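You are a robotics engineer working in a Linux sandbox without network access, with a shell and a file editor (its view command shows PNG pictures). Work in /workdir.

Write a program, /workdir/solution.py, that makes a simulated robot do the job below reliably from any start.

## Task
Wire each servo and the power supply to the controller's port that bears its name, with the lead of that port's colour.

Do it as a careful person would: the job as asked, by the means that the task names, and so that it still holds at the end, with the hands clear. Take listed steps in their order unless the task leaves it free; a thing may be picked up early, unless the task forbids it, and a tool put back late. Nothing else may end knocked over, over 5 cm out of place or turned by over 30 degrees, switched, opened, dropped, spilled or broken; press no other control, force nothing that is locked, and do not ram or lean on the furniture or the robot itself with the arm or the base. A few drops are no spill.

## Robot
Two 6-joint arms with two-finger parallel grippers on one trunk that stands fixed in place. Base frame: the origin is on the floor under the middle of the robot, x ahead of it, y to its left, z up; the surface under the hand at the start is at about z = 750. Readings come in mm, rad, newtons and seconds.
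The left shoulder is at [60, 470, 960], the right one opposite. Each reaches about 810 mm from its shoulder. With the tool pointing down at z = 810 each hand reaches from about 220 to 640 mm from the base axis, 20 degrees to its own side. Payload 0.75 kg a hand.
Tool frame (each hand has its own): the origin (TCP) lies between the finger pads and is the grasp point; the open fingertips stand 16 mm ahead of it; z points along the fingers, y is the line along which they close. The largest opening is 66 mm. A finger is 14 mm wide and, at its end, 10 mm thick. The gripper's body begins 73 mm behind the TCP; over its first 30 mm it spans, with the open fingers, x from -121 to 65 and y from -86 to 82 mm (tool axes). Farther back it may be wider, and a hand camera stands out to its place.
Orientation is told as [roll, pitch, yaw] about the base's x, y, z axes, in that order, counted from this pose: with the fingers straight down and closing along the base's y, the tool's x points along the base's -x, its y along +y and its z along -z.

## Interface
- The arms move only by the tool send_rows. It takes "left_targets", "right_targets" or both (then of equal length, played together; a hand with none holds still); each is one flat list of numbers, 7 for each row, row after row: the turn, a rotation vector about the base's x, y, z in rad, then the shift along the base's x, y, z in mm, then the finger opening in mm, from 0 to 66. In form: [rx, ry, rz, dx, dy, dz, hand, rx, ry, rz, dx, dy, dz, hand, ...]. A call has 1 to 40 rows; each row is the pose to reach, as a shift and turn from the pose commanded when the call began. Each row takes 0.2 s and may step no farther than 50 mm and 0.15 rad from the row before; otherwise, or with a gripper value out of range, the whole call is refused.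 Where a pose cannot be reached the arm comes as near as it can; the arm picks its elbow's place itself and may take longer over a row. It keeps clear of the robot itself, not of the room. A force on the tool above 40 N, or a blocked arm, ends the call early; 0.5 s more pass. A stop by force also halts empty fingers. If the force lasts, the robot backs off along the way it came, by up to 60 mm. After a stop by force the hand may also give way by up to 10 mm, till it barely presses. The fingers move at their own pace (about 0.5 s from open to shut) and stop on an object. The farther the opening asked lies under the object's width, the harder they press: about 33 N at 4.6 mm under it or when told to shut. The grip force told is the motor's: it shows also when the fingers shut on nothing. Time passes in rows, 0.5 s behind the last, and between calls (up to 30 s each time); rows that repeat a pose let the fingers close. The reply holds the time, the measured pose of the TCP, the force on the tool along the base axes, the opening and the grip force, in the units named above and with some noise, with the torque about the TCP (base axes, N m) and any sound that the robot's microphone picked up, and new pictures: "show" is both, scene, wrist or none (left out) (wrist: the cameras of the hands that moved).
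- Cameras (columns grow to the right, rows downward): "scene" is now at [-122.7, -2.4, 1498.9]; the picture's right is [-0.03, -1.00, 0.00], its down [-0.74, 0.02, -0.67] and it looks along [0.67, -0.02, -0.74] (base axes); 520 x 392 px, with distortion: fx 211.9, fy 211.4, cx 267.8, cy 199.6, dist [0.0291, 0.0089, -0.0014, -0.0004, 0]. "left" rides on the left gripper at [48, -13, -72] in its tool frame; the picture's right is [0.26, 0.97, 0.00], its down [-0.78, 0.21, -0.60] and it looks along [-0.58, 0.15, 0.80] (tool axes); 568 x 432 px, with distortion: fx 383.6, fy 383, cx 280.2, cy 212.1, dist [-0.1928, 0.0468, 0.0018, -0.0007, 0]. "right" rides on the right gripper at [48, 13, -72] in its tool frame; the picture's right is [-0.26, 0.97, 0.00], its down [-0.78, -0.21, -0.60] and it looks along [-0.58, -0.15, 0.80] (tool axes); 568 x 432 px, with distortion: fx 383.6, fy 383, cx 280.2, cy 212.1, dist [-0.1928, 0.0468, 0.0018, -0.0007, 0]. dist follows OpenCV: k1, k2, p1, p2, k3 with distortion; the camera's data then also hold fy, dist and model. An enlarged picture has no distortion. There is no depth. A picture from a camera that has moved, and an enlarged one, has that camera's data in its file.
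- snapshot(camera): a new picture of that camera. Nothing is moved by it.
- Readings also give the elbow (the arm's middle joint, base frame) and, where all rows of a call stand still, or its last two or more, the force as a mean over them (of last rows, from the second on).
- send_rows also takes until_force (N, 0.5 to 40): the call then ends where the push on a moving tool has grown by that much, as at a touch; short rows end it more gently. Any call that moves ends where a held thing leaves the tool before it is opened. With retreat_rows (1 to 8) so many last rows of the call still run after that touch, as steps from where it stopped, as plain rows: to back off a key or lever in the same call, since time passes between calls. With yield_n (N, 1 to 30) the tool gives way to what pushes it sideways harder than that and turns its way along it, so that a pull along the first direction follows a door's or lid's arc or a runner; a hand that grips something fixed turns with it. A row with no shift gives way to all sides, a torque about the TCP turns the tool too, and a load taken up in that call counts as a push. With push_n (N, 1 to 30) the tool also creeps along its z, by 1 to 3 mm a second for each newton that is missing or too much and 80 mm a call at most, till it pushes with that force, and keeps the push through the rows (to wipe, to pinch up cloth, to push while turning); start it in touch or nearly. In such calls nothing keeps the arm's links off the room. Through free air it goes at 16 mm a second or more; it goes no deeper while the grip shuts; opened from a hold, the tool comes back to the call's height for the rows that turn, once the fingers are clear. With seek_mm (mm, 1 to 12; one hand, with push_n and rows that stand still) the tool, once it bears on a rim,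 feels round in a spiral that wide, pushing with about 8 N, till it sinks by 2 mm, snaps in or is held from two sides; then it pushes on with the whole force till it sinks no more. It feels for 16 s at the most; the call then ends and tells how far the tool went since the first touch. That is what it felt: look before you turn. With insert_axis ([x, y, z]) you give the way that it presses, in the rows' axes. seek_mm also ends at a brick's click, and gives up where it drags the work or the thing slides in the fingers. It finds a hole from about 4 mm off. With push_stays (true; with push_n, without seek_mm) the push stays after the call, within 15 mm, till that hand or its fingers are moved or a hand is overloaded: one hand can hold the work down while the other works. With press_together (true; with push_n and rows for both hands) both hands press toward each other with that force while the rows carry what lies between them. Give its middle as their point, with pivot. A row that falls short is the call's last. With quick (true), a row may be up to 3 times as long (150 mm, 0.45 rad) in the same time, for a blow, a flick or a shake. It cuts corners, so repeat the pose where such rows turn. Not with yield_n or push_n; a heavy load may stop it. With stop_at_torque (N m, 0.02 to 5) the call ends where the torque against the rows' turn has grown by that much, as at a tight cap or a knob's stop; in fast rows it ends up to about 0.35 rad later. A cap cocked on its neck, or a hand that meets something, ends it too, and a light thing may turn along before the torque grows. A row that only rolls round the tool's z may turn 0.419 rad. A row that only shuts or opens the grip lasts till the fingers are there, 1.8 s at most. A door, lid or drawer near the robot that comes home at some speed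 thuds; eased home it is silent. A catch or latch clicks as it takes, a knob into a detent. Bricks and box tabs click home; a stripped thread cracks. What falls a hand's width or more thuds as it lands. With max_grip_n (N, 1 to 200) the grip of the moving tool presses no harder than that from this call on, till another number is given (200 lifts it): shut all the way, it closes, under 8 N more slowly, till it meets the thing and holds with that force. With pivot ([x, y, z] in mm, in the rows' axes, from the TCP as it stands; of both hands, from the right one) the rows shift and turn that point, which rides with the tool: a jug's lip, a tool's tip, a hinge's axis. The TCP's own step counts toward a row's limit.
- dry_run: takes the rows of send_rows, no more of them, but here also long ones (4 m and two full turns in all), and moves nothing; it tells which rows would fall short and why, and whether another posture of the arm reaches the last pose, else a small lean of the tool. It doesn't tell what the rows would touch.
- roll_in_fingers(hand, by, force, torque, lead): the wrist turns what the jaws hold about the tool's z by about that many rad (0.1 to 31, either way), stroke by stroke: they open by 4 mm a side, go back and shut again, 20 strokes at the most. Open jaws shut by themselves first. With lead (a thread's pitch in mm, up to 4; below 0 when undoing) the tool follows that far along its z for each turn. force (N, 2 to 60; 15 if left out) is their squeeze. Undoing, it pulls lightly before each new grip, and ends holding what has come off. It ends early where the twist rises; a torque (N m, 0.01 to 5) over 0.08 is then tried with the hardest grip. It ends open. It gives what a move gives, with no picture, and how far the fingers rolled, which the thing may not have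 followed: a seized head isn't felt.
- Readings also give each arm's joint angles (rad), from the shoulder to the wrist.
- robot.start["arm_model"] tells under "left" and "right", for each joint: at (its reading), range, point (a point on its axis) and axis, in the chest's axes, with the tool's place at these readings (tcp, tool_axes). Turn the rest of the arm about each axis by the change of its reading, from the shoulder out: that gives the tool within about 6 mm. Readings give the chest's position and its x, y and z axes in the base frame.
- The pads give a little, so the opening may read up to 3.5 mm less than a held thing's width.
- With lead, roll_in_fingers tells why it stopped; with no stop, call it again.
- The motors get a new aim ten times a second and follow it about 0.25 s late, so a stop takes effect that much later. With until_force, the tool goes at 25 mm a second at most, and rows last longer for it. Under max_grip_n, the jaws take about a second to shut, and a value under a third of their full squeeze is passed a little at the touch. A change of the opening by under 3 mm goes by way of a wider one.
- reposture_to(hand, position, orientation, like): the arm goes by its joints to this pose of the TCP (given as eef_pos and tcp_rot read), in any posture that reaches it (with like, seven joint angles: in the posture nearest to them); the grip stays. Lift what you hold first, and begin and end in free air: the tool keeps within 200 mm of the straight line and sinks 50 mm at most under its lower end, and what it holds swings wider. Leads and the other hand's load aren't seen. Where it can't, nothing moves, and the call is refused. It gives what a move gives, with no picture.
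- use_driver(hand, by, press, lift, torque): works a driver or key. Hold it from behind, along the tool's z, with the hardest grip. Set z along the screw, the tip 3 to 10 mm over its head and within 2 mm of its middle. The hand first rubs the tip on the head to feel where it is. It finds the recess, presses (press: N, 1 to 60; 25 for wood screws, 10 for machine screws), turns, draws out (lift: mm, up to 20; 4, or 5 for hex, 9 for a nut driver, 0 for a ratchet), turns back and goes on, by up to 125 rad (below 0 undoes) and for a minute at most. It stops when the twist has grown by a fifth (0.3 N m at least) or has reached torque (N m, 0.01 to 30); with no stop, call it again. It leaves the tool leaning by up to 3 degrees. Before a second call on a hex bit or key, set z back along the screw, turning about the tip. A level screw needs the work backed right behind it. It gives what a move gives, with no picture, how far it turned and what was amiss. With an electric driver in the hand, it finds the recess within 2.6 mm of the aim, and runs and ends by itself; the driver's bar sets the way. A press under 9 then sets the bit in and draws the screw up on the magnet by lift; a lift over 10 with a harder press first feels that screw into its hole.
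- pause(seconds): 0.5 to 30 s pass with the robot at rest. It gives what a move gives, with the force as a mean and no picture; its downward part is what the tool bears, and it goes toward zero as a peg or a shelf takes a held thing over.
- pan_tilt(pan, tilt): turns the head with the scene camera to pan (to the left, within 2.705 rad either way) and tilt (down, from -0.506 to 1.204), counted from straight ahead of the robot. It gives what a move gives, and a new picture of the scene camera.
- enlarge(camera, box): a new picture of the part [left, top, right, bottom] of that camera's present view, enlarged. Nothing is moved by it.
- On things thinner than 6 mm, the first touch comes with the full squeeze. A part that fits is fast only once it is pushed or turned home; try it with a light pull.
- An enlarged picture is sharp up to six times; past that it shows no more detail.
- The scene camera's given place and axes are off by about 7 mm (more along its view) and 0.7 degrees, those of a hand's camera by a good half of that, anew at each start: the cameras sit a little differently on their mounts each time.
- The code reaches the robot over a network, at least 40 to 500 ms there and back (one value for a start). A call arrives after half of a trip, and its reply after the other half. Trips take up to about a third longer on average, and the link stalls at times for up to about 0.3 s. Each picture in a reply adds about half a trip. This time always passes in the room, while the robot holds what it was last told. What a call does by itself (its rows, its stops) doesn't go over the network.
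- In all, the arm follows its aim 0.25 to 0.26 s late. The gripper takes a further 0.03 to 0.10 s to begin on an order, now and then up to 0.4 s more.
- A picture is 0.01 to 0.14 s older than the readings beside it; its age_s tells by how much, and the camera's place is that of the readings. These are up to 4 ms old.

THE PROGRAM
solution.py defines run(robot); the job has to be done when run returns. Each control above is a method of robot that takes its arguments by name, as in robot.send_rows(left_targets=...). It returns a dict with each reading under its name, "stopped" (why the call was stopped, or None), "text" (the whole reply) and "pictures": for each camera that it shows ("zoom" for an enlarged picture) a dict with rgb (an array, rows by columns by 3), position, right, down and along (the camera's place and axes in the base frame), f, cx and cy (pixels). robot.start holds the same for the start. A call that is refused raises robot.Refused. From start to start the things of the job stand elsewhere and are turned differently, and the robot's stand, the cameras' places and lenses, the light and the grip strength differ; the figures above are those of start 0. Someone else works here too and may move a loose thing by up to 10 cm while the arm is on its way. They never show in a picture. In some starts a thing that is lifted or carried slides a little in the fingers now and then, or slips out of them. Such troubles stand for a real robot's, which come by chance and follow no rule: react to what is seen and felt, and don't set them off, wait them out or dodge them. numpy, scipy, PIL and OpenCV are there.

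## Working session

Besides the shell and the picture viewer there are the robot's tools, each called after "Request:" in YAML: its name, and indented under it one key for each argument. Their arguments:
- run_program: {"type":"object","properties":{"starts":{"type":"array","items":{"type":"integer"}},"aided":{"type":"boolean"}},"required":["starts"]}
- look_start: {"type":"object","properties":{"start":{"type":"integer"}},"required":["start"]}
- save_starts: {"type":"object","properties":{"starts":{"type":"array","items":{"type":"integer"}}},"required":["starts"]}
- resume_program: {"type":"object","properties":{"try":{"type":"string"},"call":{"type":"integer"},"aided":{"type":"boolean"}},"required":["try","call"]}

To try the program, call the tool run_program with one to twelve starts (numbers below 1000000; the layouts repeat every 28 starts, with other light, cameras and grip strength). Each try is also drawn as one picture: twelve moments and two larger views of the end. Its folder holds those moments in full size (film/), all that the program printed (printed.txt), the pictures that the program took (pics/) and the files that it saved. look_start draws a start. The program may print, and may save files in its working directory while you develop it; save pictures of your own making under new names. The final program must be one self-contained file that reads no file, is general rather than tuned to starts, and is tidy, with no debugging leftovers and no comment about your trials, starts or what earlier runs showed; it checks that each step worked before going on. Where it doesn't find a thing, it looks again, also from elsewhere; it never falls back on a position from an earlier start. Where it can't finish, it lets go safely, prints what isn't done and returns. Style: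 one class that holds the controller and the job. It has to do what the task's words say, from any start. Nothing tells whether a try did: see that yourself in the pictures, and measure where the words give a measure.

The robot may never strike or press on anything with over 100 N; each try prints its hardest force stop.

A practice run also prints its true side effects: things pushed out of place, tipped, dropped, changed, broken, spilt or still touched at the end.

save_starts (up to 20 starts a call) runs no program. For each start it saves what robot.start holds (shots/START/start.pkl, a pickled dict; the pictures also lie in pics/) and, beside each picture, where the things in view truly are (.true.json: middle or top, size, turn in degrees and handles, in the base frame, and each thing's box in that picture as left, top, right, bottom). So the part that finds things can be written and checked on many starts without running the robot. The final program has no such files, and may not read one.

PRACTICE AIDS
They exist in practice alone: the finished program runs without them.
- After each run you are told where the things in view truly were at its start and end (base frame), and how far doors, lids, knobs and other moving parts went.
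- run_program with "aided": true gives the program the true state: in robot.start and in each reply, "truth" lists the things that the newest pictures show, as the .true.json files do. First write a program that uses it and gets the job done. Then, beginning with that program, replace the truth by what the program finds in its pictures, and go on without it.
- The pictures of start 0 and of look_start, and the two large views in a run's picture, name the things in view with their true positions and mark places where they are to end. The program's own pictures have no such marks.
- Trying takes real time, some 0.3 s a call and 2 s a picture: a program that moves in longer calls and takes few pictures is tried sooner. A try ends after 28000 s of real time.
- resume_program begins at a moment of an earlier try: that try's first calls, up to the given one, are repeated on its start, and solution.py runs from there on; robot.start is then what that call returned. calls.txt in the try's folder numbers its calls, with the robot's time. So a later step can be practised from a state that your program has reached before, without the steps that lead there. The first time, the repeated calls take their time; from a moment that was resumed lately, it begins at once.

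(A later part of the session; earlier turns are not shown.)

View /workdir/view/m.png

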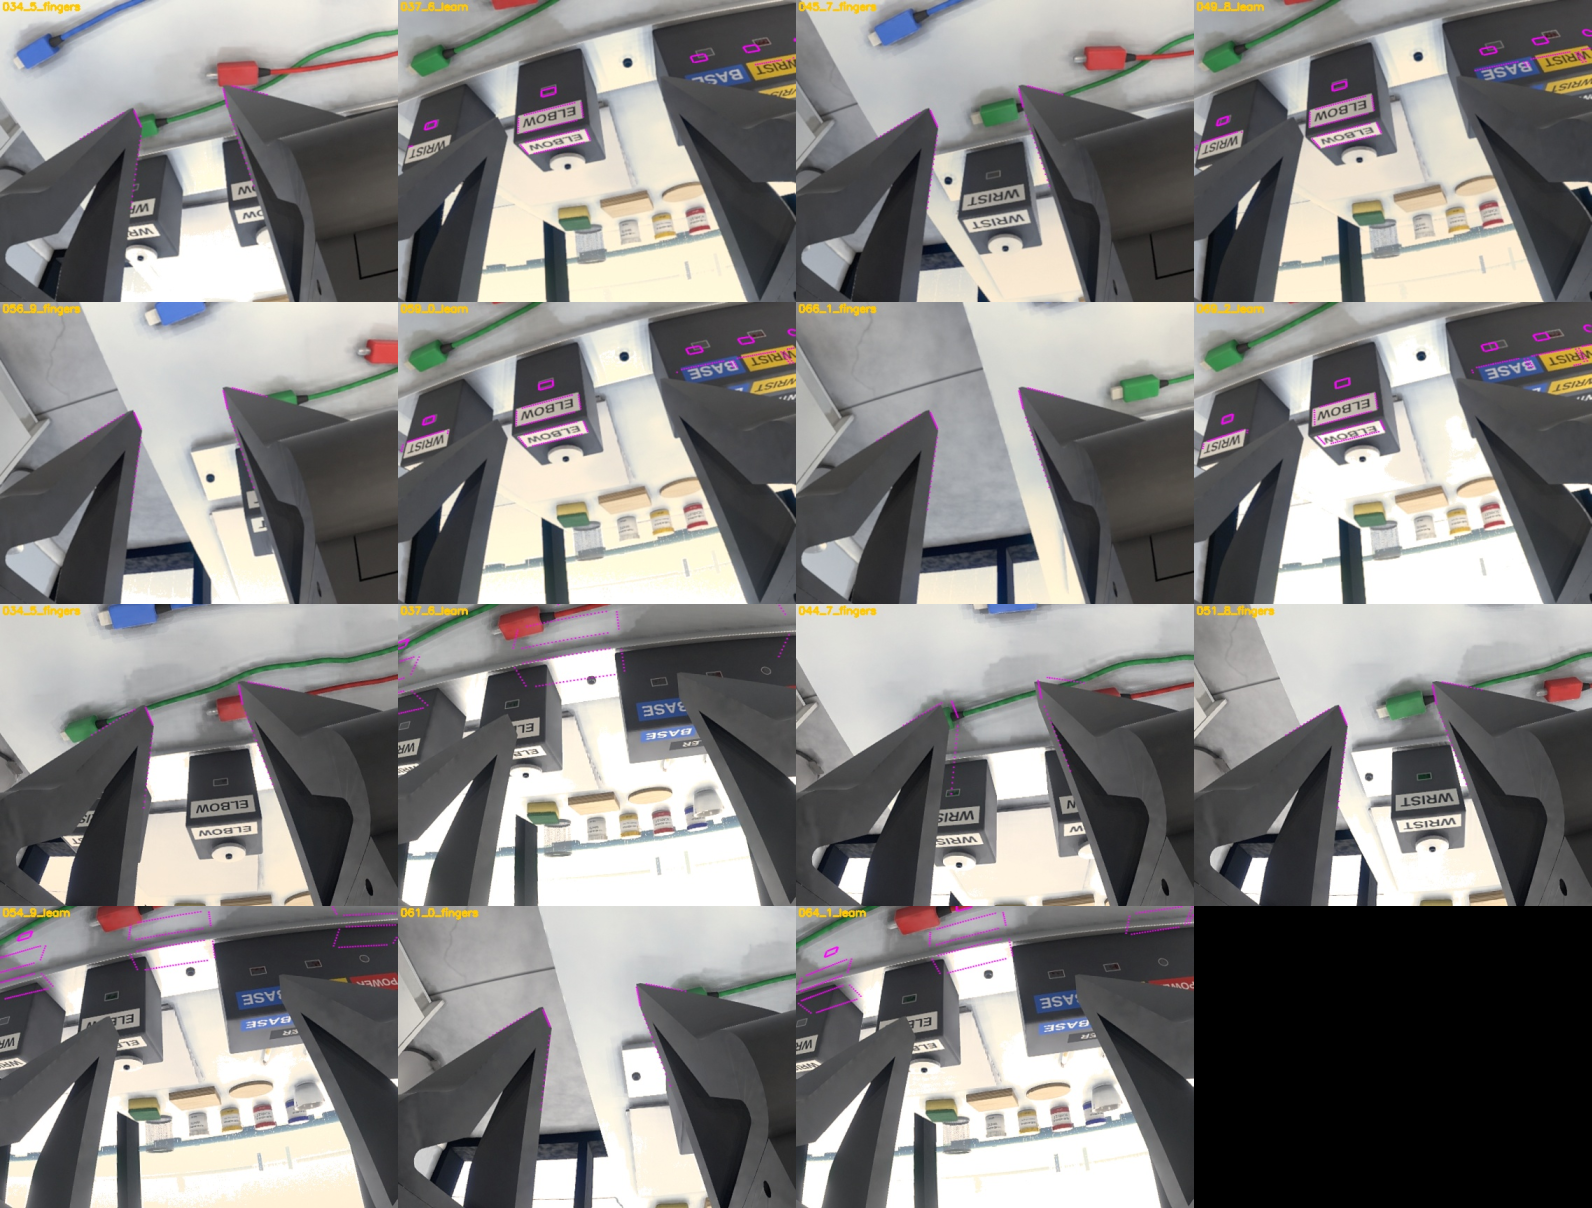

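```bash
cd /workdir && ls && wc -l dev/*.py && cat dev/p1_geometry.py
```

```text
dev
dev_v1
pics
runs
shots
solution.py
start0
tools
view
   32 dev/base.py
   42 dev/devlog.py
  382 dev/p1_geometry.py
  191 dev/p2_scene.py
  232 dev/p3_arm.py
  667 dev/p4_job.py
 1546 total
"""Wire the servos and the power supply to the controller's ports of the same names.

All lengths are in mm and all poses are 4 x 4 matrices. The work is done in the rail's frame: its
origin is on the table under the middle of the controller's front, x points into the sockets, y to
the left and z up. A plug's frame is in the middle of its body, with x toward its nose.
"""
from functools import cache
from itertools import permutations, product
from types import SimpleNamespace as Record

import cv2
import numpy as np
from scipy.linalg import block_diag
from scipy.ndimage import gaussian_filter1d, maximum_filter1d
from scipy.spatial import ConvexHull
from scipy.spatial.transform import Rotation

HANDS = {"left": 1, "right": -1}
HUES = {"red": 358.0, "yellow": 47.0, "green": 135.0, "blue": 222.0}
X, Y, Z = np.eye(3)
TOOL_DOWN = np.diag([-1.0, 1.0, -1.0])
TABLE_Z = 750.0

# The parts.
PORT_PITCH = 42.0
PORT_LABEL, DEVICE_LABEL, LABEL_HEIGHT = 39.25, 46.25, 15.35
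SOCKET_Z, LABEL_Z, TOP_Z, HORN_Z = 46.2, 70.4, 84.3, 98.0
TOP_LABEL_X, PLATE_X, PLATE_Z, HORN_X, RAIL_DEPTH = 10.7, -7.0, 9.0, 18.0, 75.0
SLOT_RIM, ROUND_RIM, ROUND_HOLE = (5.43, 3.32), 3.55, 3.2
BODY, BODY_ROUNDING = np.array([15.0, 8.0, 6.5]), 2.3
NOSE, SLEEVE, CABLE_LENGTH, CABLE_THICKNESS, DROOP_LENGTH = 8.5, 10.0, 425.0, 4.5, 165.0
SEATED_X = -14.6
ROLLS = (0, 90, 30, -30, 60, -60)

# The arm, and the hand in the tool's frame.
ARM_LENGTH, WRIST_LENGTH = 606.0, 199.8
CAMERA_MOUNT = np.array([48.2, -12.7, -72.6])
TIP_Z, TIP_HALF_WIDTH = 16.0, 4.84

# The work space.
TABLE_XS, TABLE_YS = np.arange(-320.0, 70), np.arange(-500.0, 540)
TABLE_FRONT, TABLE_RIGHT = -215.0, -385.0
CARRY_Z, SAFE_Z, HOVER = 78.0, 145.0, 58.0
BASE_FRONT, BASE_TOP = 170.0, 840.0
PLUG_PITCHES, MOVE_PITCHES, MOST_LEAN = (13, 18, 23, 28, 33), (-12, 0, 12, 24, 34), np.radians(48)
TOUCH_FORCE, MOST_STEPS = 8.0, 36


def unit(v):
    return v / np.linalg.norm(v, axis=-1, keepdims=True)


def turn(vector):
    return Rotation.from_rotvec(vector).as_matrix()


def pose(rotation=None, position=(0, 0, 0)):
    result = np.eye(4)
    result[:3, :3] = np.eye(3) if rotation is None else rotation
    result[:3, 3] = position
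    return result


def inverse(frame):
    return pose(frame[:3, :3].T, -frame[:3, :3].T @ frame[:3, 3])


def carry(frame, points):
    """Points given in a frame, or in each of a stack of frames, as seen from outside it."""
    origin = frame[:3, 3] if frame.ndim == 2 else frame[:, None, :3, 3]
    return np.asarray(points) @ frame[..., :3, :3].swapaxes(-1, -2) + origin


def shifted(frame, shift):
    return pose(frame[:3, :3], frame[:3, 3] + shift)


def nudged(frame, twist):
    """A frame turned about its origin by twist[:3] and shifted by twist[3:], in outer axes."""
    return pose(turn(twist[:3]) @ frame[:3, :3], frame[:3, 3] + twist[3:])


def twist_between(start, end):
    rotation = Rotation.from_matrix(end[:3, :3] @ start[:3, :3].T).as_rotvec()
    return np.r_[rotation, end[:3, 3] - start[:3, 3]]


def heading(frame):
    return np.arctan2(frame[1, 0], frame[0, 0])


def roll_of(frame):
    return np.arctan2(frame[2, 1], frame[2, 2])


def rolled(frame, angle):
    return frame @ pose(turn(angle * X))


def spread(degrees, millimetres):
    """Standard deviations of a twist."""
    return np.r_[np.radians(np.broadcast_to(degrees, 3)), np.broadcast_to(millimetres, 3)]


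def easing(count):
    """A column of shares of a move that comes to rest very gently, as the joints then stop in the same place."""
    time = np.arange(1, count + 1)[:, None] / count
    return 1 - (1 - time) ** 3 * (1 + 3 * time)


def box_corners(low, high):
    return np.array(list(product(*zip(low, high))), float)


def hidden(eye, points, solids):
    """Which points lie behind one of the convex solids, each given by its corners."""
    result = np.zeros(len(points), bool)
    for corners in solids:
        planes = ConvexHull(corners).equations
        outside = planes[:, :3] @ eye + planes[:, 3]
        rate = (points - eye) @ planes[:, :3].T
        crossing = -outside / np.where(np.abs(rate) < 1e-9, 1e-9, rate)
        enter = np.where(rate < 0, crossing, 0).max(1)
        leave = np.where(rate >= 0, crossing, 1).min(1)
        result |= enter < leave
    return result


def finger_solids(opening, margin=0.0):
    """The corners of both fingers in the tool's frame."""
    corners = []
    for z, front, back, inner, outer in ((TIP_Z, -TIP_HALF_WIDTH, TIP_HALF_WIDTH, 0, 2.6),
                                         (-42, -26, 26, 5.5, 30), (-58, -32, 26, 7, 31)):
        corners += product((front - margin, back + margin),
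                           (opening / 2 + inner - margin, opening / 2 + outer + margin), [z + margin])
    return [np.array(corners) * [1, side, 1] for side in (1, -1)]


@cache
def hand_points(opening):
    """Points on the outline of the fingers, their slide and the camera, in the tool's frame."""
    solids = finger_solids(opening) + [box_corners((-34, -86, -103), (30, 86, -73)),
                                       box_corners((33, -28, -90), (66, 28, -60)),
                                       box_corners((-124, -25, -150), (-70, 25, -100))]
    share = np.linspace(0, 1, 9)[:, None, None, None]
    return np.unique(np.concatenate([(s[:, None] * share + s[None] * (1 - share)).reshape(-1, 3)
                                     for s in solids]).round(1), axis=0)


# Pictures. A view holds a white-balanced picture, its lens and the camera's pose.

def make_view(picture):
    rgb = picture["rgb"].astype(np.float32)
    sample = rgb[::3, ::3].reshape(-1, 3)
    sample = sample[(sample.max(1) < 250) & (sample.min(1) > 35) & (sample.min(1) > 0.55 * sample.max(1))]
    if len(sample) > 50:
        rgb = np.minimum(rgb / np.median(sample / sample.mean(1, keepdims=True), axis=0), 255)
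        rgb[picture["rgb"].min(2) > 235] = 255
    axes = Rotation.from_matrix(np.array([picture["right"], picture["down"], picture["along"]]).T)
    return Record(rgb=rgb.astype(np.float32), pose=pose(axes.as_matrix(), picture["position"]),
                  focal=np.array([picture["f"], picture.get("fy", picture["f"])]),
                  centre=np.array([picture["cx"], picture["cy"]]),
                  dist=np.array(picture.get("dist", np.zeros(5)), float))


def seen_from(view, camera):
    return Record(**{**vars(view), "pose": camera})


def project(view, points):
    """Pixels of points; those behind the camera or far to its side come out as -1000."""
    x, y, depth = np.tensordot(view.pose[:3, :3], np.asarray(points) - view.pose[:3, 3], (0, -1))
    x, y = x / np.maximum(depth, 1e-3), y / np.maximum(depth, 1e-3)
    r2 = x * x + y * y
    if view.dist.any():
        k1, k2, p1, p2, k3 = view.dist
        radial = 1 + r2 * (k1 + r2 * (k2 + r2 * k3))
        x, y = x * radial + 2 * p1 * x * y + p2 * (r2 + 2 * x * x), y * radial + p1 * (r2 + 2 * y * y) + 2 * p2 * x * y
    return np.stack([np.where(r2 < 3, bent * focal + centre, -1000.0)
                     for bent, focal, centre in zip((x, y), view.focal, view.centre)], -1)


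def in_picture(view, pixels, border=0):
    size = np.array(view.rgb.shape[1::-1]) - 1
    return ((pixels >= border) & (pixels <= size - border)).all(-1)


def sample(image, pixels, smooth=cv2.INTER_LINEAR):
    """Values of an image at a two-dimensional array of pixels."""
    return cv2.remap(image, pixels.astype(np.float32), None, smooth, borderMode=cv2.BORDER_REPLICATE)


def mosaic(views, points):
    """The colours at a grid of points, each from the view that has it most in its middle."""
    result = np.zeros(points.shape, np.float32)
    best = np.full(points.shape[:2], 1.0)
    for view in views:
        pixels = project(view, points)
        off_middle = np.abs(pixels / (np.array(view.rgb.shape[1::-1]) - 1) * 2 - 1).max(-1)
        better = off_middle < best
        result[better], best[better] = sample(view.rgb, pixels, cv2.INTER_CUBIC)[better], off_middle[better]
    return np.clip(result, 0, 255)


def grid(first, second, axes=(X, Y), origin=(0, 0, 0)):
    return np.asarray(origin) + first[:, None, None] * axes[0] + second[None, :, None] * axes[1]


def colour_masks(rgb):
    hue, saturation, value = cv2.split(cv2.cvtColor(rgb, cv2.COLOR_RGB2HSV))
    vivid = (saturation > 0.33) & (saturation * value > 32)
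    return {name: vivid & (np.abs((hue - middle + 180) % 360 - 180) < (23 if middle % 358 < 90 else 35))
            for name, middle in HUES.items()}


def tint(colour):
    """Weights of the three channels that respond to a colour and not to grey."""
    rgb = cv2.cvtColor(np.float32([[[HUES[colour], 1, 1]]]), cv2.COLOR_HSV2RGB)[0, 0]
    return unit(rgb - rgb.mean())


GREY = np.ones(3) / np.sqrt(3)


# Outlines. A row holds a point of an edge, its direction, the way to its brighter side, the
# weights of the channels in which it is brighter, and 1 if it is a thin bright line instead.

def edge(start, end, inward, weights, spacing=2.0, line=0):
    start, end = np.asarray(start, float), np.asarray(end, float)
    count = max(3, int(np.linalg.norm(end - start) / spacing))
    points = start + np.linspace(0.1, 0.9, count)[:, None] * (end - start)
    return np.c_[points, np.tile(np.r_[unit(end - start), inward, weights, line], (count, 1))]


def rectangle(middle, half_u, half_v, weights, spacing=2.0, line=0):
    return np.vstack([edge(middle + u - v, middle + u + v, -unit(u), weights, spacing, line)
                      for u, v in ((half_u, half_v), (-half_u, half_v), (half_v, half_u), (-half_v, half_u))])


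def socket_outline(socket):
    middle = np.array([0, socket.y, SOCKET_Z])
    if not socket.round:
        return rectangle(middle, SLOT_RIM[0] * Y, SLOT_RIM[1] * Z, GREY, 0.8, not socket.pale)
    angles = np.linspace(0, 2 * np.pi, 28, endpoint=False)[:, None]
    outward = np.cos(angles) * Y + np.sin(angles) * Z
    radius = ROUND_HOLE if socket.pale else ROUND_RIM
    return np.c_[middle + radius * outward, np.cross(X, outward), outward,
                 np.tile(np.r_[GREY, not socket.pale], (len(angles), 1))]


def label_outline(socket, with_top=True):
    half_width = (PORT_LABEL if socket.port else DEVICE_LABEL) / 2 * Y
    weights = tint(socket.colour) if socket.port else GREY
    front = rectangle(np.array([0, socket.y, LABEL_Z]), half_width, LABEL_HEIGHT / 2 * Z, weights)
    top = rectangle(np.array([TOP_LABEL_X, socket.y, TOP_Z]), half_width, LABEL_HEIGHT / 2 * X, weights)
    return np.vstack([front, top]) if with_top else front


def finger_outline(opening):
    rows = []
    for side in (1, -1):
        mirror, gap = np.array([1, side, 1]), opening / 2 * Y
        for start, end, inward, spacing in (
                ((TIP_HALF_WIDTH, 0.08, TIP_Z), (-TIP_HALF_WIDTH, 0.08, TIP_Z), Y, 0.8),
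                ((-TIP_HALF_WIDTH, 0.08, TIP_Z), (-17.68, 3.65, -20), Y, 2.5),
                ((TIP_HALF_WIDTH, 2.55, TIP_Z), (10.42, 13.22, -10), unit(-X - 0.3 * Y), 2.0)):
            rows.append(edge((start + gap) * mirror, (end + gap) * mirror, inward * mirror, -GREY, spacing))
    return np.vstack(rows)


def plug_outline(eye, colour):
    """The contour of a plug's body as seen from a point of its own frame."""
    core, rows = BODY - BODY_ROUNDING, []
    for along, (a, b) in enumerate(((1, 2), (0, 2), (0, 1))):
        for sign_a, sign_b in product((1, -1), repeat=2):
            if (sign_a * eye[a] > BODY[a]) != (sign_b * eye[b] > BODY[b]):
                middle, half = np.zeros(3), np.eye(3)[along] * core[along]
                middle[[a, b]] = sign_a * core[a], sign_b * core[b]
                outward = unit(np.cross(half, middle - eye))
                outward *= np.sign(outward @ middle)
                middle += BODY_ROUNDING * outward
                rows.append(edge(middle - half, middle + half, -outward, tint(colour), 1.0))
    rows = np.vstack(rows)
    sleeve = box_corners((-BODY[0] - SLEEVE - 20, -4.5, -4.5), (-BODY[0], 4.5, 4.5))
    return rows[~hidden(eye, rows[:, :3], [sleeve])]


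def contrast(view, outline, frames, width):
    """How well an outline, at each of the frames, parts the bright from the dark."""
    points = outline[:, :3] + np.array([width, -width])[:, None, None] * outline[:, 6:9]
    pixels = project(view, carry(frames, points[:, None]))
    steps = ((sample(view.rgb, pixels[0]) - sample(view.rgb, pixels[1])) * outline[:, 9:12]).sum(-1)
    return (np.clip(steps, -45, 45) * in_picture(view, pixels).all(0)).mean(1)


def search(view, outline, frame, sigma, width):
    """The pose near a frame at which an outline fits best, by sampling ever more narrowly."""
    outline = outline[outline[:, 12] == 0]
    outline = outline[::1 + len(outline) // 250]
    random, mean, covariance = np.random.default_rng(0), np.zeros(6), np.eye(6)
    pivot = carry(frame, outline[:, :3].mean(0))
    for shrink in np.linspace(1, 0.4, 9):
        draws = random.multivariate_normal(mean, covariance, 1200)
        frames = np.tile(np.eye(4), (len(draws), 1, 1))
        turns = turn(draws[:, :3] * sigma[:3])
        frames[:, :3, :3] = turns @ frame[:3, :3]
        frames[:, :3, 3] = turns @ (frame[:3, 3] - pivot) + pivot + draws[:, 3:] * sigma[3:]
        scores = contrast(view, outline, frames, width * shrink) - 0.08 * (draws ** 2).sum(1)
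        order = np.argsort(-scores)[:30]
        mean, covariance = draws[order].mean(0), 1.3 * np.cov(draws[order].T) + 1e-3 * np.eye(6)
    return frames[order[0]]


def measure_edges(view, outline, frame, reach):
    """Where the picture has an outline's edges, looking up to reach mm to either side of them."""
    points = carry(frame, outline[:, :3])
    pixels = project(view, points)
    along = project(view, points + 0.1 * outline[:, 3:6] @ frame[:3, :3].T) - pixels
    along /= np.linalg.norm(along, axis=1, keepdims=True) + 1e-9
    normal = along[:, ::-1] * [-1, 1]
    scale = 10 * ((project(view, points + 0.1 * outline[:, 6:9] @ frame[:3, :3].T) - pixels) * normal).sum(1)
    normal, scale = normal * np.sign(scale)[:, None], np.abs(scale)
    line = outline[:, 12] > 0
    usable = in_picture(view, pixels, 4) & (scale > np.where(line, 1.0, 0.4))
    if not usable.any():
        return None
    pixel_scale = np.median(scale[usable])
    blur = max(0.7, 0.15 * pixel_scale)
    span = max(2.0, reach * pixel_scale)
    offsets = np.arange(-span - 4 * blur, span + 4 * blur, blur / 3)
    strip = pixels[:, None] + offsets[None, :, None] * normal[:, None]
    colours = sum(sample(view.rgb, strip + k * blur * along[:, None], cv2.INTER_CUBIC) for k in (-1.5, 0, 1.5))
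    profile = (colours * outline[:, None, 9:12]).sum(-1) / 3
    response = np.where(line[:, None], -50 * gaussian_filter1d(profile, 5, order=2, truncate=7),
                        7.5 * gaussian_filter1d(profile, 3, order=1))
    peaks = (response == maximum_filter1d(response, 5)) & (np.abs(offsets) <= span)
    rows = np.arange(len(outline))
    ranked = peaks * response * np.exp(-(offsets / span) ** 2)
    at = np.clip(ranked.argmax(1), 1, len(offsets) - 2)
    before, peak, after = (response[rows, at + k] for k in (-1, 0, 1))
    offset = offsets[at] + blur / 6 * (before - after) / np.minimum(before - 2 * peak + after, -1e-6)
    found = usable & peaks[rows, at] & (peak > 9)
    return Record(points=outline[found, :3], pixels=(pixels + offset[:, None] * normal)[found],
                  normal=normal[found], scale=pixel_scale, usable=usable.sum())


def fit(views, outline_of, frame, sigma, reach, guess=None):
    """Refine a thing's pose on its edges; outline_of(view, pose) gives those that can be seen.

    The pose is expected within sigma of the frame. The result holds the pose, the information
    that the pictures give on it, and the number and share of the edge points that agree with it.
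    """
    prior, current = np.diag(sigma ** -2.0), frame if guess is None else guess
    result = Record(pose=current, information=np.zeros((6, 6)), count=0, share=0.0)
    probes = np.diag(spread(0.01, 0.01))
    for reach in reach * np.array([1, 0.8, 0.55, 0.35, 0.25, 0.25]):
        seen = [(view, outline_of(view, current)) for view in views]
        seen = [(view, measure_edges(view, outline, current, max(reach, 0.6))) for view, outline in seen if len(outline)]
        seen = [(view, edges) for view, edges in seen if edges and len(edges.points)]
        if not seen:
            return result

        def misses(trial):
            return np.concatenate([((project(view, carry(trial, edges.points)) - edges.pixels) * edges.normal).sum(1)
                                   for view, edges in seen])

        scale = np.concatenate([np.full(len(edges.points), edges.scale) for _, edges in seen])
        noise = np.maximum(0.5, 0.15 * scale)
        tolerance = np.maximum(noise, 0.3 * reach * scale)
        miss = misses(current)
        slopes = np.array([(misses(nudged(current, probe)) - miss) / probe.sum() for probe in probes]).T
        offset, step = twist_between(frame, current), np.zeros(6)
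        for _ in range(8):
            agreement = 1 / (1 + ((miss + slopes @ step) / tolerance) ** 2) ** 2
            weights = agreement / (2 * noise) ** 2
            information = slopes.T @ (slopes * weights[:, None])
            step = -np.linalg.solve(information + prior, slopes.T @ (weights * miss) + prior @ offset)
        current = nudged(current, step)
        count = int((np.abs(miss + slopes @ step) < 2 * noise).sum())
        result = Record(pose=current, information=information, count=count,
                        share=count / sum(edges.usable for _, edges in seen))
    return result
```

```bash
cd /workdir && cat dev/p2_scene.py
```

```text
from p1_geometry import *  # dev
from devlog import log, show  # dev


# Finding the parts in pictures.

def find_controller(views):
    """The rail's pose in the base frame and the controller's ports, by their two rows of coloured labels."""
    step, best = 1.5, (0.35, None, None)
    xs, ys = np.arange(280, 740, step), np.arange(-450, 450, step)
    places = (np.arange(len(HUES)) - 1.5) * PORT_PITCH
    for yaw in np.radians(np.arange(-24, 25, 4)):
        table = pose(turn(yaw * Z), TABLE_Z * Z)
        rows = [colour_masks(mosaic(views, carry(table, grid(xs, ys, origin=origin))))
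                for origin in ((TOP_LABEL_X, 0, TOP_Z), (0, 0, LABEL_Z))]
        cover = {colour: cv2.blur(sum(np.float32(row[colour]) for row in rows) / 2, (27, 9)) for colour in HUES}
        for order in permutations(HUES):
            score = sum(np.roll(cover[colour], -round(y / step), 1) for colour, y in zip(order, places)) / len(HUES)
            i, j = np.unravel_index(score.argmax(), score.shape)
            if score[i, j] > best[0]:
                best = score[i, j], table @ pose(None, (xs[i], ys[j], 0)), order
    if best[1] is None:
        return None, []
    return best[1], [Record(y=y, colour=colour, port=True, round=False, pale=False, taken=False)
                     for colour, y in zip(best[2], places)]


def find_devices(views, ports):
    """For each port the socket of the device that bears its name, by matching the lettering of the labels."""
    step = 0.4
    ys, origin = np.arange(-480, 480, step), np.array([TOP_LABEL_X, 0, TOP_Z])
    band = mosaic(views, grid(np.arange(-12, 12, step), ys, origin=origin)).mean(-1)
    across, along = np.arange(-6.6, 6.7, step), np.arange(-22, 22.1, step)
    ys = ys[len(along) // 2:len(ys) - len(along) // 2]
    matches = []
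    for port in ports:
        likeness = []
        for tall, wide in product((1.0, 1.08, 1.16), (1.12, 1.18)):
            label = mosaic(views, grid(across / tall, along / wide, origin=origin + port.y * Y))
            paper = np.median(label[[1, 2, -3, -2]].reshape(-1, 3), axis=0)
            ink = np.linalg.norm(label - paper, axis=-1).astype(np.float32)
            likeness.append(cv2.matchTemplate(-band, ink, cv2.TM_CCOEFF_NORMED).max(0))
        matches.append(np.max(likeness, 0) * (np.abs(ys) > 2.6 * PORT_PITCH))
    matches, devices = np.array(matches), []
    for _ in ports:
        name, at = np.unravel_index(matches.argmax(), matches.shape)
        if matches[name, at] < 0.55:
            return []
        face = mosaic(views, grid(np.arange(-18.0, 18), np.arange(22.0, 56), (Y, Z), ys[at] * Y))
        devices.append(Record(y=ys[at], colour=ports[name].colour, port=False, round=False, pale=False,
                              taken=False, shade=np.median(face)))
        matches[name], matches[:, np.abs(ys - ys[at]) < DEVICE_LABEL] = 0, 0
    supply = max(devices, key=lambda device: device.shade)
    supply.pale = True
    for socket in devices + ports:
        socket.round = socket.colour == supply.colour
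    return devices


def rail_outline(sockets, solids=(), origin=(0, 0, 0)):
    """A function for fit that gives the edges of sockets and labels that the solids leave in sight."""
    def outline_of(view, frame):
        eye = carry(inverse(frame), view.pose[:3, 3]) + origin
        rows = [label_outline(socket, eye[2] - TOP_Z > 0.29 * (TOP_LABEL_X - eye[0])) for socket in sockets]
        rows = np.vstack(rows + [socket_outline(socket) for socket in sockets if not socket.taken])
        rows[:, :3] -= origin
        points = carry(frame, rows[:, :3])
        return rows[in_picture(view, project(view, points)) & ~hidden(view.pose[:3, 3], points, solids)]
    return outline_of


def body_outline(colour, solids=()):
    """A function for fit that gives a plug's contour, less what is behind the solids."""
    def outline_of(view, frame):
        rows = plug_outline(carry(inverse(frame), view.pose[:3, 3]), colour)
        return rows[~hidden(view.pose[:3, 3], carry(frame, rows[:, :3]), solids)]
    return outline_of


def best_view(views, point):
    return min(views, key=lambda view: np.abs(project(view, point) / view.rgb.shape[1::-1] - 0.5).max())


def socket_pose(socket, short=0.0):
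    """The pose of a plug that is so far short of being home."""
    return pose(None, (SEATED_X - short, socket.y, SOCKET_Z))


def track(view, outline_of, frame, sigma, reach):
    """Search for a thing near a frame, then fit its pose."""
    outline = outline_of(view, frame)
    guess = search(view, outline, frame, sigma, 1.4 * reach) if (outline[:, 12] == 0).sum() > 20 else frame
    return fit([view], outline_of, frame, sigma, reach, guess)


def track_plug(view, colour, frame, sigma, rolls, solids=()):
    """Fit a plug near a frame, rolling it by each of these degrees until it fits well."""
    best = None
    for roll in np.radians(rolls):
        found = track(view, body_outline(colour, solids), rolled(frame, roll), sigma, 1.5)
        found.share *= found.count > 20
        if best is None or found.share > best.share + 0.05:
            best = found
        if best.share > 0.9:
            break
    return best


def shortfall(view, socket):
    """How far a plug in a socket is short of being home; None for an empty socket."""
    points = carry(socket_pose(socket), grid(np.linspace(-13, 7, 9), np.linspace(-4, 4, 5), origin=BODY[2] * Z))
    if colour_masks(sample(view.rgb, project(view, points)))[socket.colour].mean() < 0.7:
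        return None
    found = track_plug(view, socket.colour, socket_pose(socket, 1.0), spread((2, 1.5, 4), (3, 1.5, 0.2)),
                       ROLLS if socket.round else (0,))
    log("  home", socket.colour, socket.y, found.pose[:3, 3] - socket_pose(socket)[:3, 3], found.count, round(found.share, 2))  # dev
    nose = carry(found.pose, BODY[0] * X) - carry(socket_pose(socket), BODY[0] * X)
    return -nose[0] if found.share > 0.5 and abs(nose[1]) < 3 else None


def find_plugs(views, colour, xs, ys):
    """What may be plugs of a colour within a part of the table, the likeliest first; xs and ys step by 1 mm."""
    mask = np.float32(colour_masks(mosaic(views, grid(xs, ys, origin=BODY[2] * Z)))[colour])
    density, plugs = cv2.GaussianBlur(mask, None, 5) * (cv2.blur(mask, (45, 45)) < 0.7), []
    while density.max() > 0.5 and len(plugs) < 12:
        i, j = np.unravel_index(density.argmax(), density.shape)
        middle = np.array([xs[i], ys[j], BODY[2]])
        plugs.append(orient_plug(best_view(views, middle), colour, middle))
        cv2.circle(density, (int(j), int(i)), 26, 0, -1)
    return sorted(plugs, key=lambda plug: -plug.score)


def orient_plug(view, colour, middle):
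    """Turn a plug about a place till its body, its dark sleeve and its pale nose match the picture."""
    offsets = np.array([pose(None, offset) for offset in product((-8, -4, 0, 4, 8), (-3, 0, 3), [0])])
    frames = np.concatenate([pose(turn(yaw * Z), middle) @ offsets for yaw in np.radians(np.arange(0, 360, 7.5))])

    def colours(*ranges):
        return sample(view.rgb, project(view, carry(frames, list(product(*ranges)))))

    def coloured(*ranges, covered=0.0):
        return sum(mask.mean(1) * (1 if name == colour else covered) for name, mask in colour_masks(colours(*ranges)).items())

    body = coloured(np.linspace(-13, 13, 7), (-5.5, 0, 5.5), (-4, 5), covered=0.6)
    beside = coloured(np.linspace(-12, 12, 7), (-15, 15), [0])
    sleeve, nose = (colours(side * np.linspace(19, 23, 5), (-1, 0, 1), [1]).max(-1).mean(1) for side in (-1, 1))
    cable = coloured(np.linspace(-36, -28, 4), (-2, 0, 2), [-1]) - coloured(np.linspace(20, 30, 4), (-2, 0, 2), [0])
    score = 2 * body - beside + 0.5 * cable + np.minimum(0.7, (nose - sleeve) / np.median(view.rgb[::4, ::4].max(-1)))
    return Record(colour=colour, pose=frames[score.argmax()], score=score.max(), view=view)


def find_leads(views):
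    """For each colour the points of the table that its lead hides from the head."""
    points = grid(TABLE_XS[::2], TABLE_YS[::2], origin=CABLE_THICKNESS / 2 * Z)
    return {colour: points[mask] for colour, mask in colour_masks(mosaic(views, points)).items()}


def raise_lead(eye, flat, colour, sockets, second=None):
    """Points on a lead. Their height comes from a second view, or else from how a cable droops from a socket."""
    heights = np.arange(CABLE_THICKNESS / 2, 62, 2.5)
    rays = eye + (flat - eye)[:, None] * ((heights - eye[2]) / (heights[0] - eye[2]))[:, None]
    ends = np.array([(SEATED_X - BODY[0] - SLEEVE, s.y) for s in sockets if s.colour == colour and s.taken]).reshape(-1, 2)
    share = np.linalg.norm(rays[:, :, None, :2] - ends, axis=-1).min(-1, initial=DROOP_LENGTH) / DROOP_LENGTH
    cost = np.abs(heights - SOCKET_Z * (1 - share ** 2 * (3 - 2 * share))) / 40
    if second and len(flat):
        pixels, mask = project(second, rays), colour_masks(second.rgb)[colour]
        off = sample(cv2.distanceTransform(np.uint8(~mask), cv2.DIST_L2, 3), pixels)
        unseen = ~in_picture(second, pixels) | hidden(second.pose[:3, 3], rays.reshape(-1, 3), second.fingers).reshape(off.shape)
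        near = np.exp(-((flat[:, None] - flat) ** 2).sum(-1) / 10 ** 2)
        cost += near @ np.where(unseen, 0.6, np.minimum(off / 12, 1.2)) / near.sum(1, keepdims=True)
    points = rays[np.arange(len(rays)), cost.argmin(1)]
    return points[points[:, 0] < 30]


def cable_pieces(plug, points, count):
    """Poses along the cable that leaves a plug's pose, about 10 mm apart and heading toward the plug."""
    place, bearing, pieces = carry(plug, (-BODY[0] - SLEEVE, 0, 0)), heading(plug) + np.pi, []
    for _ in range(count):
        turns = np.radians(np.arange(-45, 46, 5))
        ways = np.c_[np.cos(bearing + turns), np.sin(bearing + turns)]
        probes = place[:2] + ways[:, None] * np.array([6, 10, 14, 20, 26])[:, None]
        nearness = np.exp(-((probes[:, :, None] - points[:, :2]) ** 2).sum(-1) / 10).sum(-1) @ (1, 1, 1, 0.4, 0.3)
        best = (nearness * np.cos(turns)).argmax()
        if nearness[best] < 0.3:
            break
        bearing, place = bearing + turns[best], np.r_[probes[best, 1], place[2]]
        near = points[np.linalg.norm(points[:, :2] - place[:2], axis=1) < 4]
        if len(near):
            place = near.mean(0)
            pieces.append(pose(turn((bearing + np.pi) * Z), place))
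    return pieces
```

```bash
cd /workdir && cat dev/p3_arm.py
```

```text
from p2_scene import *  # dev


# The arms. Their readings are off the true pose by an error that depends on the posture; it is
# learnt, as a Gaussian process, from pictures of the rail.

def arm_lines(shoulder, tool):
    """A point on each joint's axis and the axis itself, for a tool pose reached with the elbow up."""
    wrist = tool[:3, 3] - WRIST_LENGTH * tool[:3, 2]
    span = wrist - shoulder
    across, fold = unit(np.cross(Z, span)), min(1.0, np.linalg.norm(span) / ARM_LENGTH)
    forearm = fold * unit(span) + np.sqrt(1 - fold ** 2) * np.cross(across, unit(span))
    return (np.array([shoulder, shoulder, wrist - ARM_LENGTH / 2 * forearm, wrist, wrist, wrist]),
            np.array([Z, across, across, forearm, unit(np.cross(forearm, tool[:3, 2])), tool[:3, 2]]))


def strain(shoulder, tool):
    """0 for a tool pose that an arm reaches with ease, over 1 for one that it should not try."""
    points, (_, across, _, forearm, hinge, fingers) = arm_lines(shoulder, tool)
    bend = np.arccos(forearm @ fingers)
    swing = np.arctan2(-tool[0, 1], tool[1, 1]) - np.arctan2(-across[0], across[1])
    roll = np.arctan2(-hinge @ tool[:3, 0], hinge @ tool[:3, 1])
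    roll = swing + (roll - swing + np.pi) % (2 * np.pi) - np.pi
    return max(0.0, (np.linalg.norm(points[3] - shoulder) - 545) / 42, (0.65 - bend) / 0.3, (bend - 1.85) / 0.2,
               (abs(roll) - 2.6) / 0.3)


def posture_of(shoulder, tool):
    """A posture's place among others, and the tool's twists from likely joint offsets, sag and misplacements."""
    tcp, (points, axes) = tool[:3, 3], arm_lines(shoulder, tool)
    joints = np.r_[axes.T, np.cross(axes, tcp - points).T] * np.radians(1.5)
    levers = np.cross(axes, tcp - 100 * tool[:3, 2] - points)[:, 2] / [400, 400, 300, 100, 100, 100]
    rail = np.block([[np.eye(3), np.zeros((3, 3))], [np.cross(np.eye(3), tcp).T, np.eye(3)]])
    camera = np.kron(np.eye(2), tool[:3, :3])
    return Record(place=np.r_[tcp / 250, tool[:3, :3].ravel()],
                  causes=np.c_[joints, joints * levers, rail * spread((0.3, 0.3, 0.5), (8, 10, 2)), camera * spread(0.4, 3)])


def kinship(first, second):
    """The covariance of the errors in two lists of postures."""
    apart = np.array([a.place for a in first])[:, None] - np.array([b.place for b in second])
    return (np.vstack([a.causes for a in first]) @ np.vstack([b.causes for b in second]).T
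            + np.kron(np.exp(-(apart ** 2).sum(-1)), np.diag(spread(0.3, 1.0) ** 2)))


def expected_error(posture, lessons):
    """The error in a posture and its standard deviation; lessons are postures with a measured error."""
    own = kinship([posture], [posture])
    if not lessons:
        return np.zeros(6), np.sqrt(np.diag(own))
    link = kinship(lessons, [posture])
    gain = np.linalg.solve(kinship(lessons, lessons) + block_diag(*(lesson.noise for lesson in lessons)), link).T
    return gain @ np.concatenate([lesson.error for lesson in lessons]), np.sqrt(np.diag(own - gain @ link))


# Grips.

def gripping(pitch, lean=0.0, skew=0.0, along=2.0):
    """The tool's pose in a plug's frame. Angles are in degrees; with pitch the fingers point toward the nose."""
    rotation = Rotation.from_euler("ZXY", (skew, lean, -pitch), degrees=True).as_matrix() @ TOOL_DOWN
    return pose(rotation, turn(np.radians(skew) * Z) @ (along, 0, -3.2) - TIP_Z * rotation[:, 2])


@cache
def grips(pitches):
    """Ways to take a plug. A skewed grip turns the plug as it shuts; a high one stays above other cables."""
    result = []
    placings = [(0, along) for along in (1, -3, -7, 6)] + [(skew, 0) for skew in (15, -15, 30, -30, 45, -45)]
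    for pitch, lean, (skew, along), high in product(pitches, (0, 8, -8), placings, (False, True)):
        angle = np.radians(abs(skew))
        result.append(Record(pose=gripping(pitch, lean, skew, along), settled=gripping(pitch, 0, 0, along),
                             floor=CABLE_THICKNESS + 0.5 if high else 0.8,
                             opening=(2 * BODY[1] + 14 * np.sin(angle)) / np.cos(angle) + 9,
                             par=(pitch, lean, skew, along, high),  # dev
                             cost=abs(pitch - 18) / 40 + abs(lean) / 10 + (skew / 35) ** 2 + abs(skew) / 100
                             + abs(along - 1) / 15 + 0.8 * high))
    return result


@cache
def pinches():
    """Ways to take a piece of cable."""
    return [Record(pose=shifted(gripping(pitch, 0, skew, 0), -3 * Z), floor=-0.4, opening=18 + abs(skew) / 4,
                   par=(pitch, 0, skew, "pinch"),  # dev
                   cost=abs(pitch) / 40 + (skew / 50) ** 2)
            for pitch, skew in product((0, 15, -15, 30), (0, 25, -25, 50, -50))]


def tool_for(place, grip):
    """The tool's pose for a grip on a thing, raised if need be to keep the hand above the grip's floor."""
    tool = place @ grip.pose
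    return shifted(tool, max(0.0, grip.floor - carry(tool, hand_points(round(grip.opening)))[:, 2].min()) * Z)


def on_its_side(plug):
    return abs(plug[2, 1]) > abs(plug[2, 2])


def upright(plug, tilt=1.0):
    """A plug's pose, rolled so that z is its most upward axis, with a share of its tilt if that is marked."""
    level = pose(turn(heading(plug) * Z), plug[:3, 3])
    twist = twist_between(level, rolled(plug, -np.pi / 2 * round(roll_of(plug) / (np.pi / 2))))
    return nudged(level, tilt * twist) if np.linalg.norm(twist[:3]) > np.radians(7) else level


def squared(plug):
    """A plug's pose in the tool's frame once the fingers have shut on two of its sides."""
    nose = unit(plug[:3, 0] * (1, 0, 1))
    flat = pose(np.c_[nose, Y, np.cross(nose, Y)], plug[:3, 3] * (1, 0, 1))
    return rolled(flat, np.pi / 2 * round(roll_in_fingers(plug) / (np.pi / 2)))


def roll_in_fingers(plug):
    """The roll of a plug, given in the tool's frame, while the fingers shut along a level line."""
    return np.arctan2(-plug[1, 2], plug[1, 1])


def fitting_roll(plug, socket):
    """The roll nearest to that of a held plug with which it goes into a socket."""
    return roll_in_fingers(plug) if socket.round else np.pi * round(roll_in_fingers(plug) / np.pi)


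def drawn_back(tool, distance):
    return shifted(tool, -distance * tool[:3, 2])


def obstacles(sockets):
    """The low and high corners of the rail's plate, what stands on it, and the plugs in the sockets."""
    ends = [socket.y for socket in sockets]
    boxes = [((PLATE_X, min(ends) - 65, 0), (RAIL_DEPTH, max(ends) + 65, PLATE_Z))]
    for socket in sockets:
        half = 52 if socket.pale else 29
        boxes.append(((0, socket.y - half, 0), (RAIL_DEPTH, socket.y + half, TOP_Z)))
        if not (socket.port or socket.pale):
            boxes.append(((HORN_X, socket.y - 16, 0), (RAIL_DEPTH, socket.y + 16, HORN_Z)))
        if socket.taken:
            boxes.append(((-60, socket.y - BODY[1], SOCKET_Z - 8), (0, socket.y + BODY[1], SOCKET_Z + BODY[2])))
    return np.array(boxes).transpose(1, 0, 2)


def clearance(tool, opening, boxes):
    """How far the hand stays from the boxes."""
    points = carry(tool, hand_points(round(opening)))
    points = points[(points[:, 2] < HORN_Z + 10) & (points[:, 0] > -70), None]
    boxes = boxes[:, (boxes[0, :, 1] < tool[1, 3] + 130) & (boxes[1, :, 1] > tool[1, 3] - 130)]
    return np.sqrt(((points - np.clip(points, *boxes)) ** 2).sum(-1).min(initial=100.0))


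def crowding(tool, grip, points):
    """How much of the leads is where the fingers come down and shut; raised cable counts for more."""
    x, y, z = carry(inverse(tool), points).T
    behind, slack = np.maximum(TIP_Z - z, 0), 1.5 + points[:, 2] / 6
    met = ((np.abs(x) < TIP_HALF_WIDTH + 0.3 * behind + slack) & (np.abs(y) < grip.opening / 2 + 0.47 * behind + slack)
           & (points[:, 2] + CABLE_THICKNESS / 2 > grip.floor))
    return (points[met, 2] + 8).sum() / 80


def exposure(spots, points):
    """How badly a plug would lie at each spot: near cables, near the rail or near the table's edges."""
    near = np.exp(-((spots[:, None, :2] - points[:, :2]) ** 2).sum(-1) / 26 ** 2) @ (points[:, 2] + 6) / 300
    return (near + np.maximum(0, spots[:, 0] + 75) / 12 + np.maximum(0, -130 - spots[:, 0]) / 35
            + np.maximum(0, np.abs(spots[:, 1]) - 290) / 15)


def pulls(plug, piece, points):
    """Ways along the table to draw a plug by a piece of its cable, and the cost of each."""
    bearings = heading(piece) + np.radians(np.arange(90, 271, 15))
    ways = np.concatenate([np.c_[np.cos(bearings), np.sin(bearings), 0 * bearings] * length for length in (35, 55, 80, 110)])
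    tail, lengths = (plug[:3, 3] - piece[:3, 3]) * (1, 1, 0), np.linalg.norm(ways, axis=1)
    spots = piece[:3, 3] + ways + unit(tail - ways) * np.linalg.norm(tail)
    raised = points[points[:, 2] > piece[2, 3] + 7, :2] - piece[:2, 3]
    nearest = np.clip(ways[:, :2] @ raised.T / lengths[:, None] ** 2, 0, 1)[..., None] * ways[:, None, :2]
    in_the_way = (np.linalg.norm(nearest - raised, axis=-1) < 20).sum(1) / 6
    return ways, exposure(spots, points) + in_the_way + lengths / 150 + np.maximum(0, 30 - np.linalg.norm(spots - plug[:3, 3], axis=1)) / 8


# The order of the plugs. A wired lead arches over the table and buries the plugs that lie under it.

def cable_path(first, second):
    """Points on a cable between two plugs, as seen from above, and how much of its length is slack."""
    ends = [carry(plug, (-BODY[0] - SLEEVE, 0, 0))[:2] for plug in (first, second)]
    time = np.linspace(0, 1, 40)[:, None]
    for reach in range(20, 340, 10):
        controls = ends[0], ends[0] - reach * first[:2, 0], ends[1] - reach * second[:2, 0], ends[1]
        path = sum(weight * time ** k * (1 - time) ** (3 - k) * controls[k] for k, weight in enumerate((1, 3, 3, 1)))
        if np.linalg.norm(np.diff(path, axis=0), axis=1).sum() > CABLE_LENGTH:
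            break
    return np.vstack([path, first[:2, 3], second[:2, 3]]), CABLE_LENGTH - np.linalg.norm(ends[0] - ends[1])


def towed(plug, socket):
    """Where a plug comes to lie when the other end of its lead is put into a socket."""
    way = plug[:3, 3] - (-125, socket.y, BODY[2])
    excess = np.linalg.norm(way) - (CABLE_LENGTH - 50)
    return plug if excess < 0 else pose(turn(np.arctan2(way[1], way[0]) * Z), plug[:3, 3] - excess * unit(way))


def outlook(plugs, sockets, leads):
    """For each loose plug the least trouble to be expected with the whole job if it is connected first."""
    pairs = {colour: [k for k, plug in enumerate(plugs) if plug.colour == colour] for colour in HUES}

    @cache
    def lead(colour, wired):
        """The poses of a lead's plugs, its path and its slack once some of them are wired."""
        poses = {k: socket_pose(plugs[k].socket) if k in wired else plugs[k].pose for k in pairs[colour]}
        if len(wired) == 1 < len(poses):
            mate, = set(poses) - wired
            poses[mate] = towed(poses[mate], plugs[min(wired)].socket)
        ends = [*poses.values()] + [socket_pose(socket) for socket in sockets if socket.colour == colour and socket.taken]
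        return poses, *(cable_path(*ends) if wired and len(ends) == 2 else (leads[colour][:, :2], 0))

    def cost(k, wired):
        plug, total = plugs[k], 0.0
        own = wired & set(pairs[plug.colour])
        place = lead(plug.colour, own)[0][k][:2, 3]
        taken = [socket for socket in sockets if socket.taken] + [plugs[i].socket for i in wired]
        cramped = np.clip(place[0] / 20 + 3, 0, 3)
        for colour in set(HUES) - {plug.colour}:
            gap = np.linalg.norm(lead(colour, wired & set(pairs[colour]))[1] - place, axis=1).min(initial=1000)
            raised = any(socket.colour == colour for socket in taken)
            total += 3 * np.exp(-(gap / (42 + 10 * cramped)) ** 2) if raised else np.exp(-(gap / 14) ** 2)
        total += 0.4 * sum((socket.y - place[1]) * (socket.y - plug.socket.y) < 0 for socket in taken)
        poses, _, slack = lead(plug.colour, own | {k})
        for mate in set(poses) - own - {k}:
            total += (max(0, slack - 60) / 55) ** 2 * (1 + np.clip(poses[mate][0, 3] / 50 + 1.8, 0, 1))
        return total + 0.2 * len(wired) * cramped

    @cache
    def rest(wired):
        return min((cost(k, wired) + rest(wired | {k}) for k in range(len(plugs)) if k not in wired), default=0.0)

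    return [cost(k, frozenset()) + rest(frozenset({k})) for k in range(len(plugs))]
```

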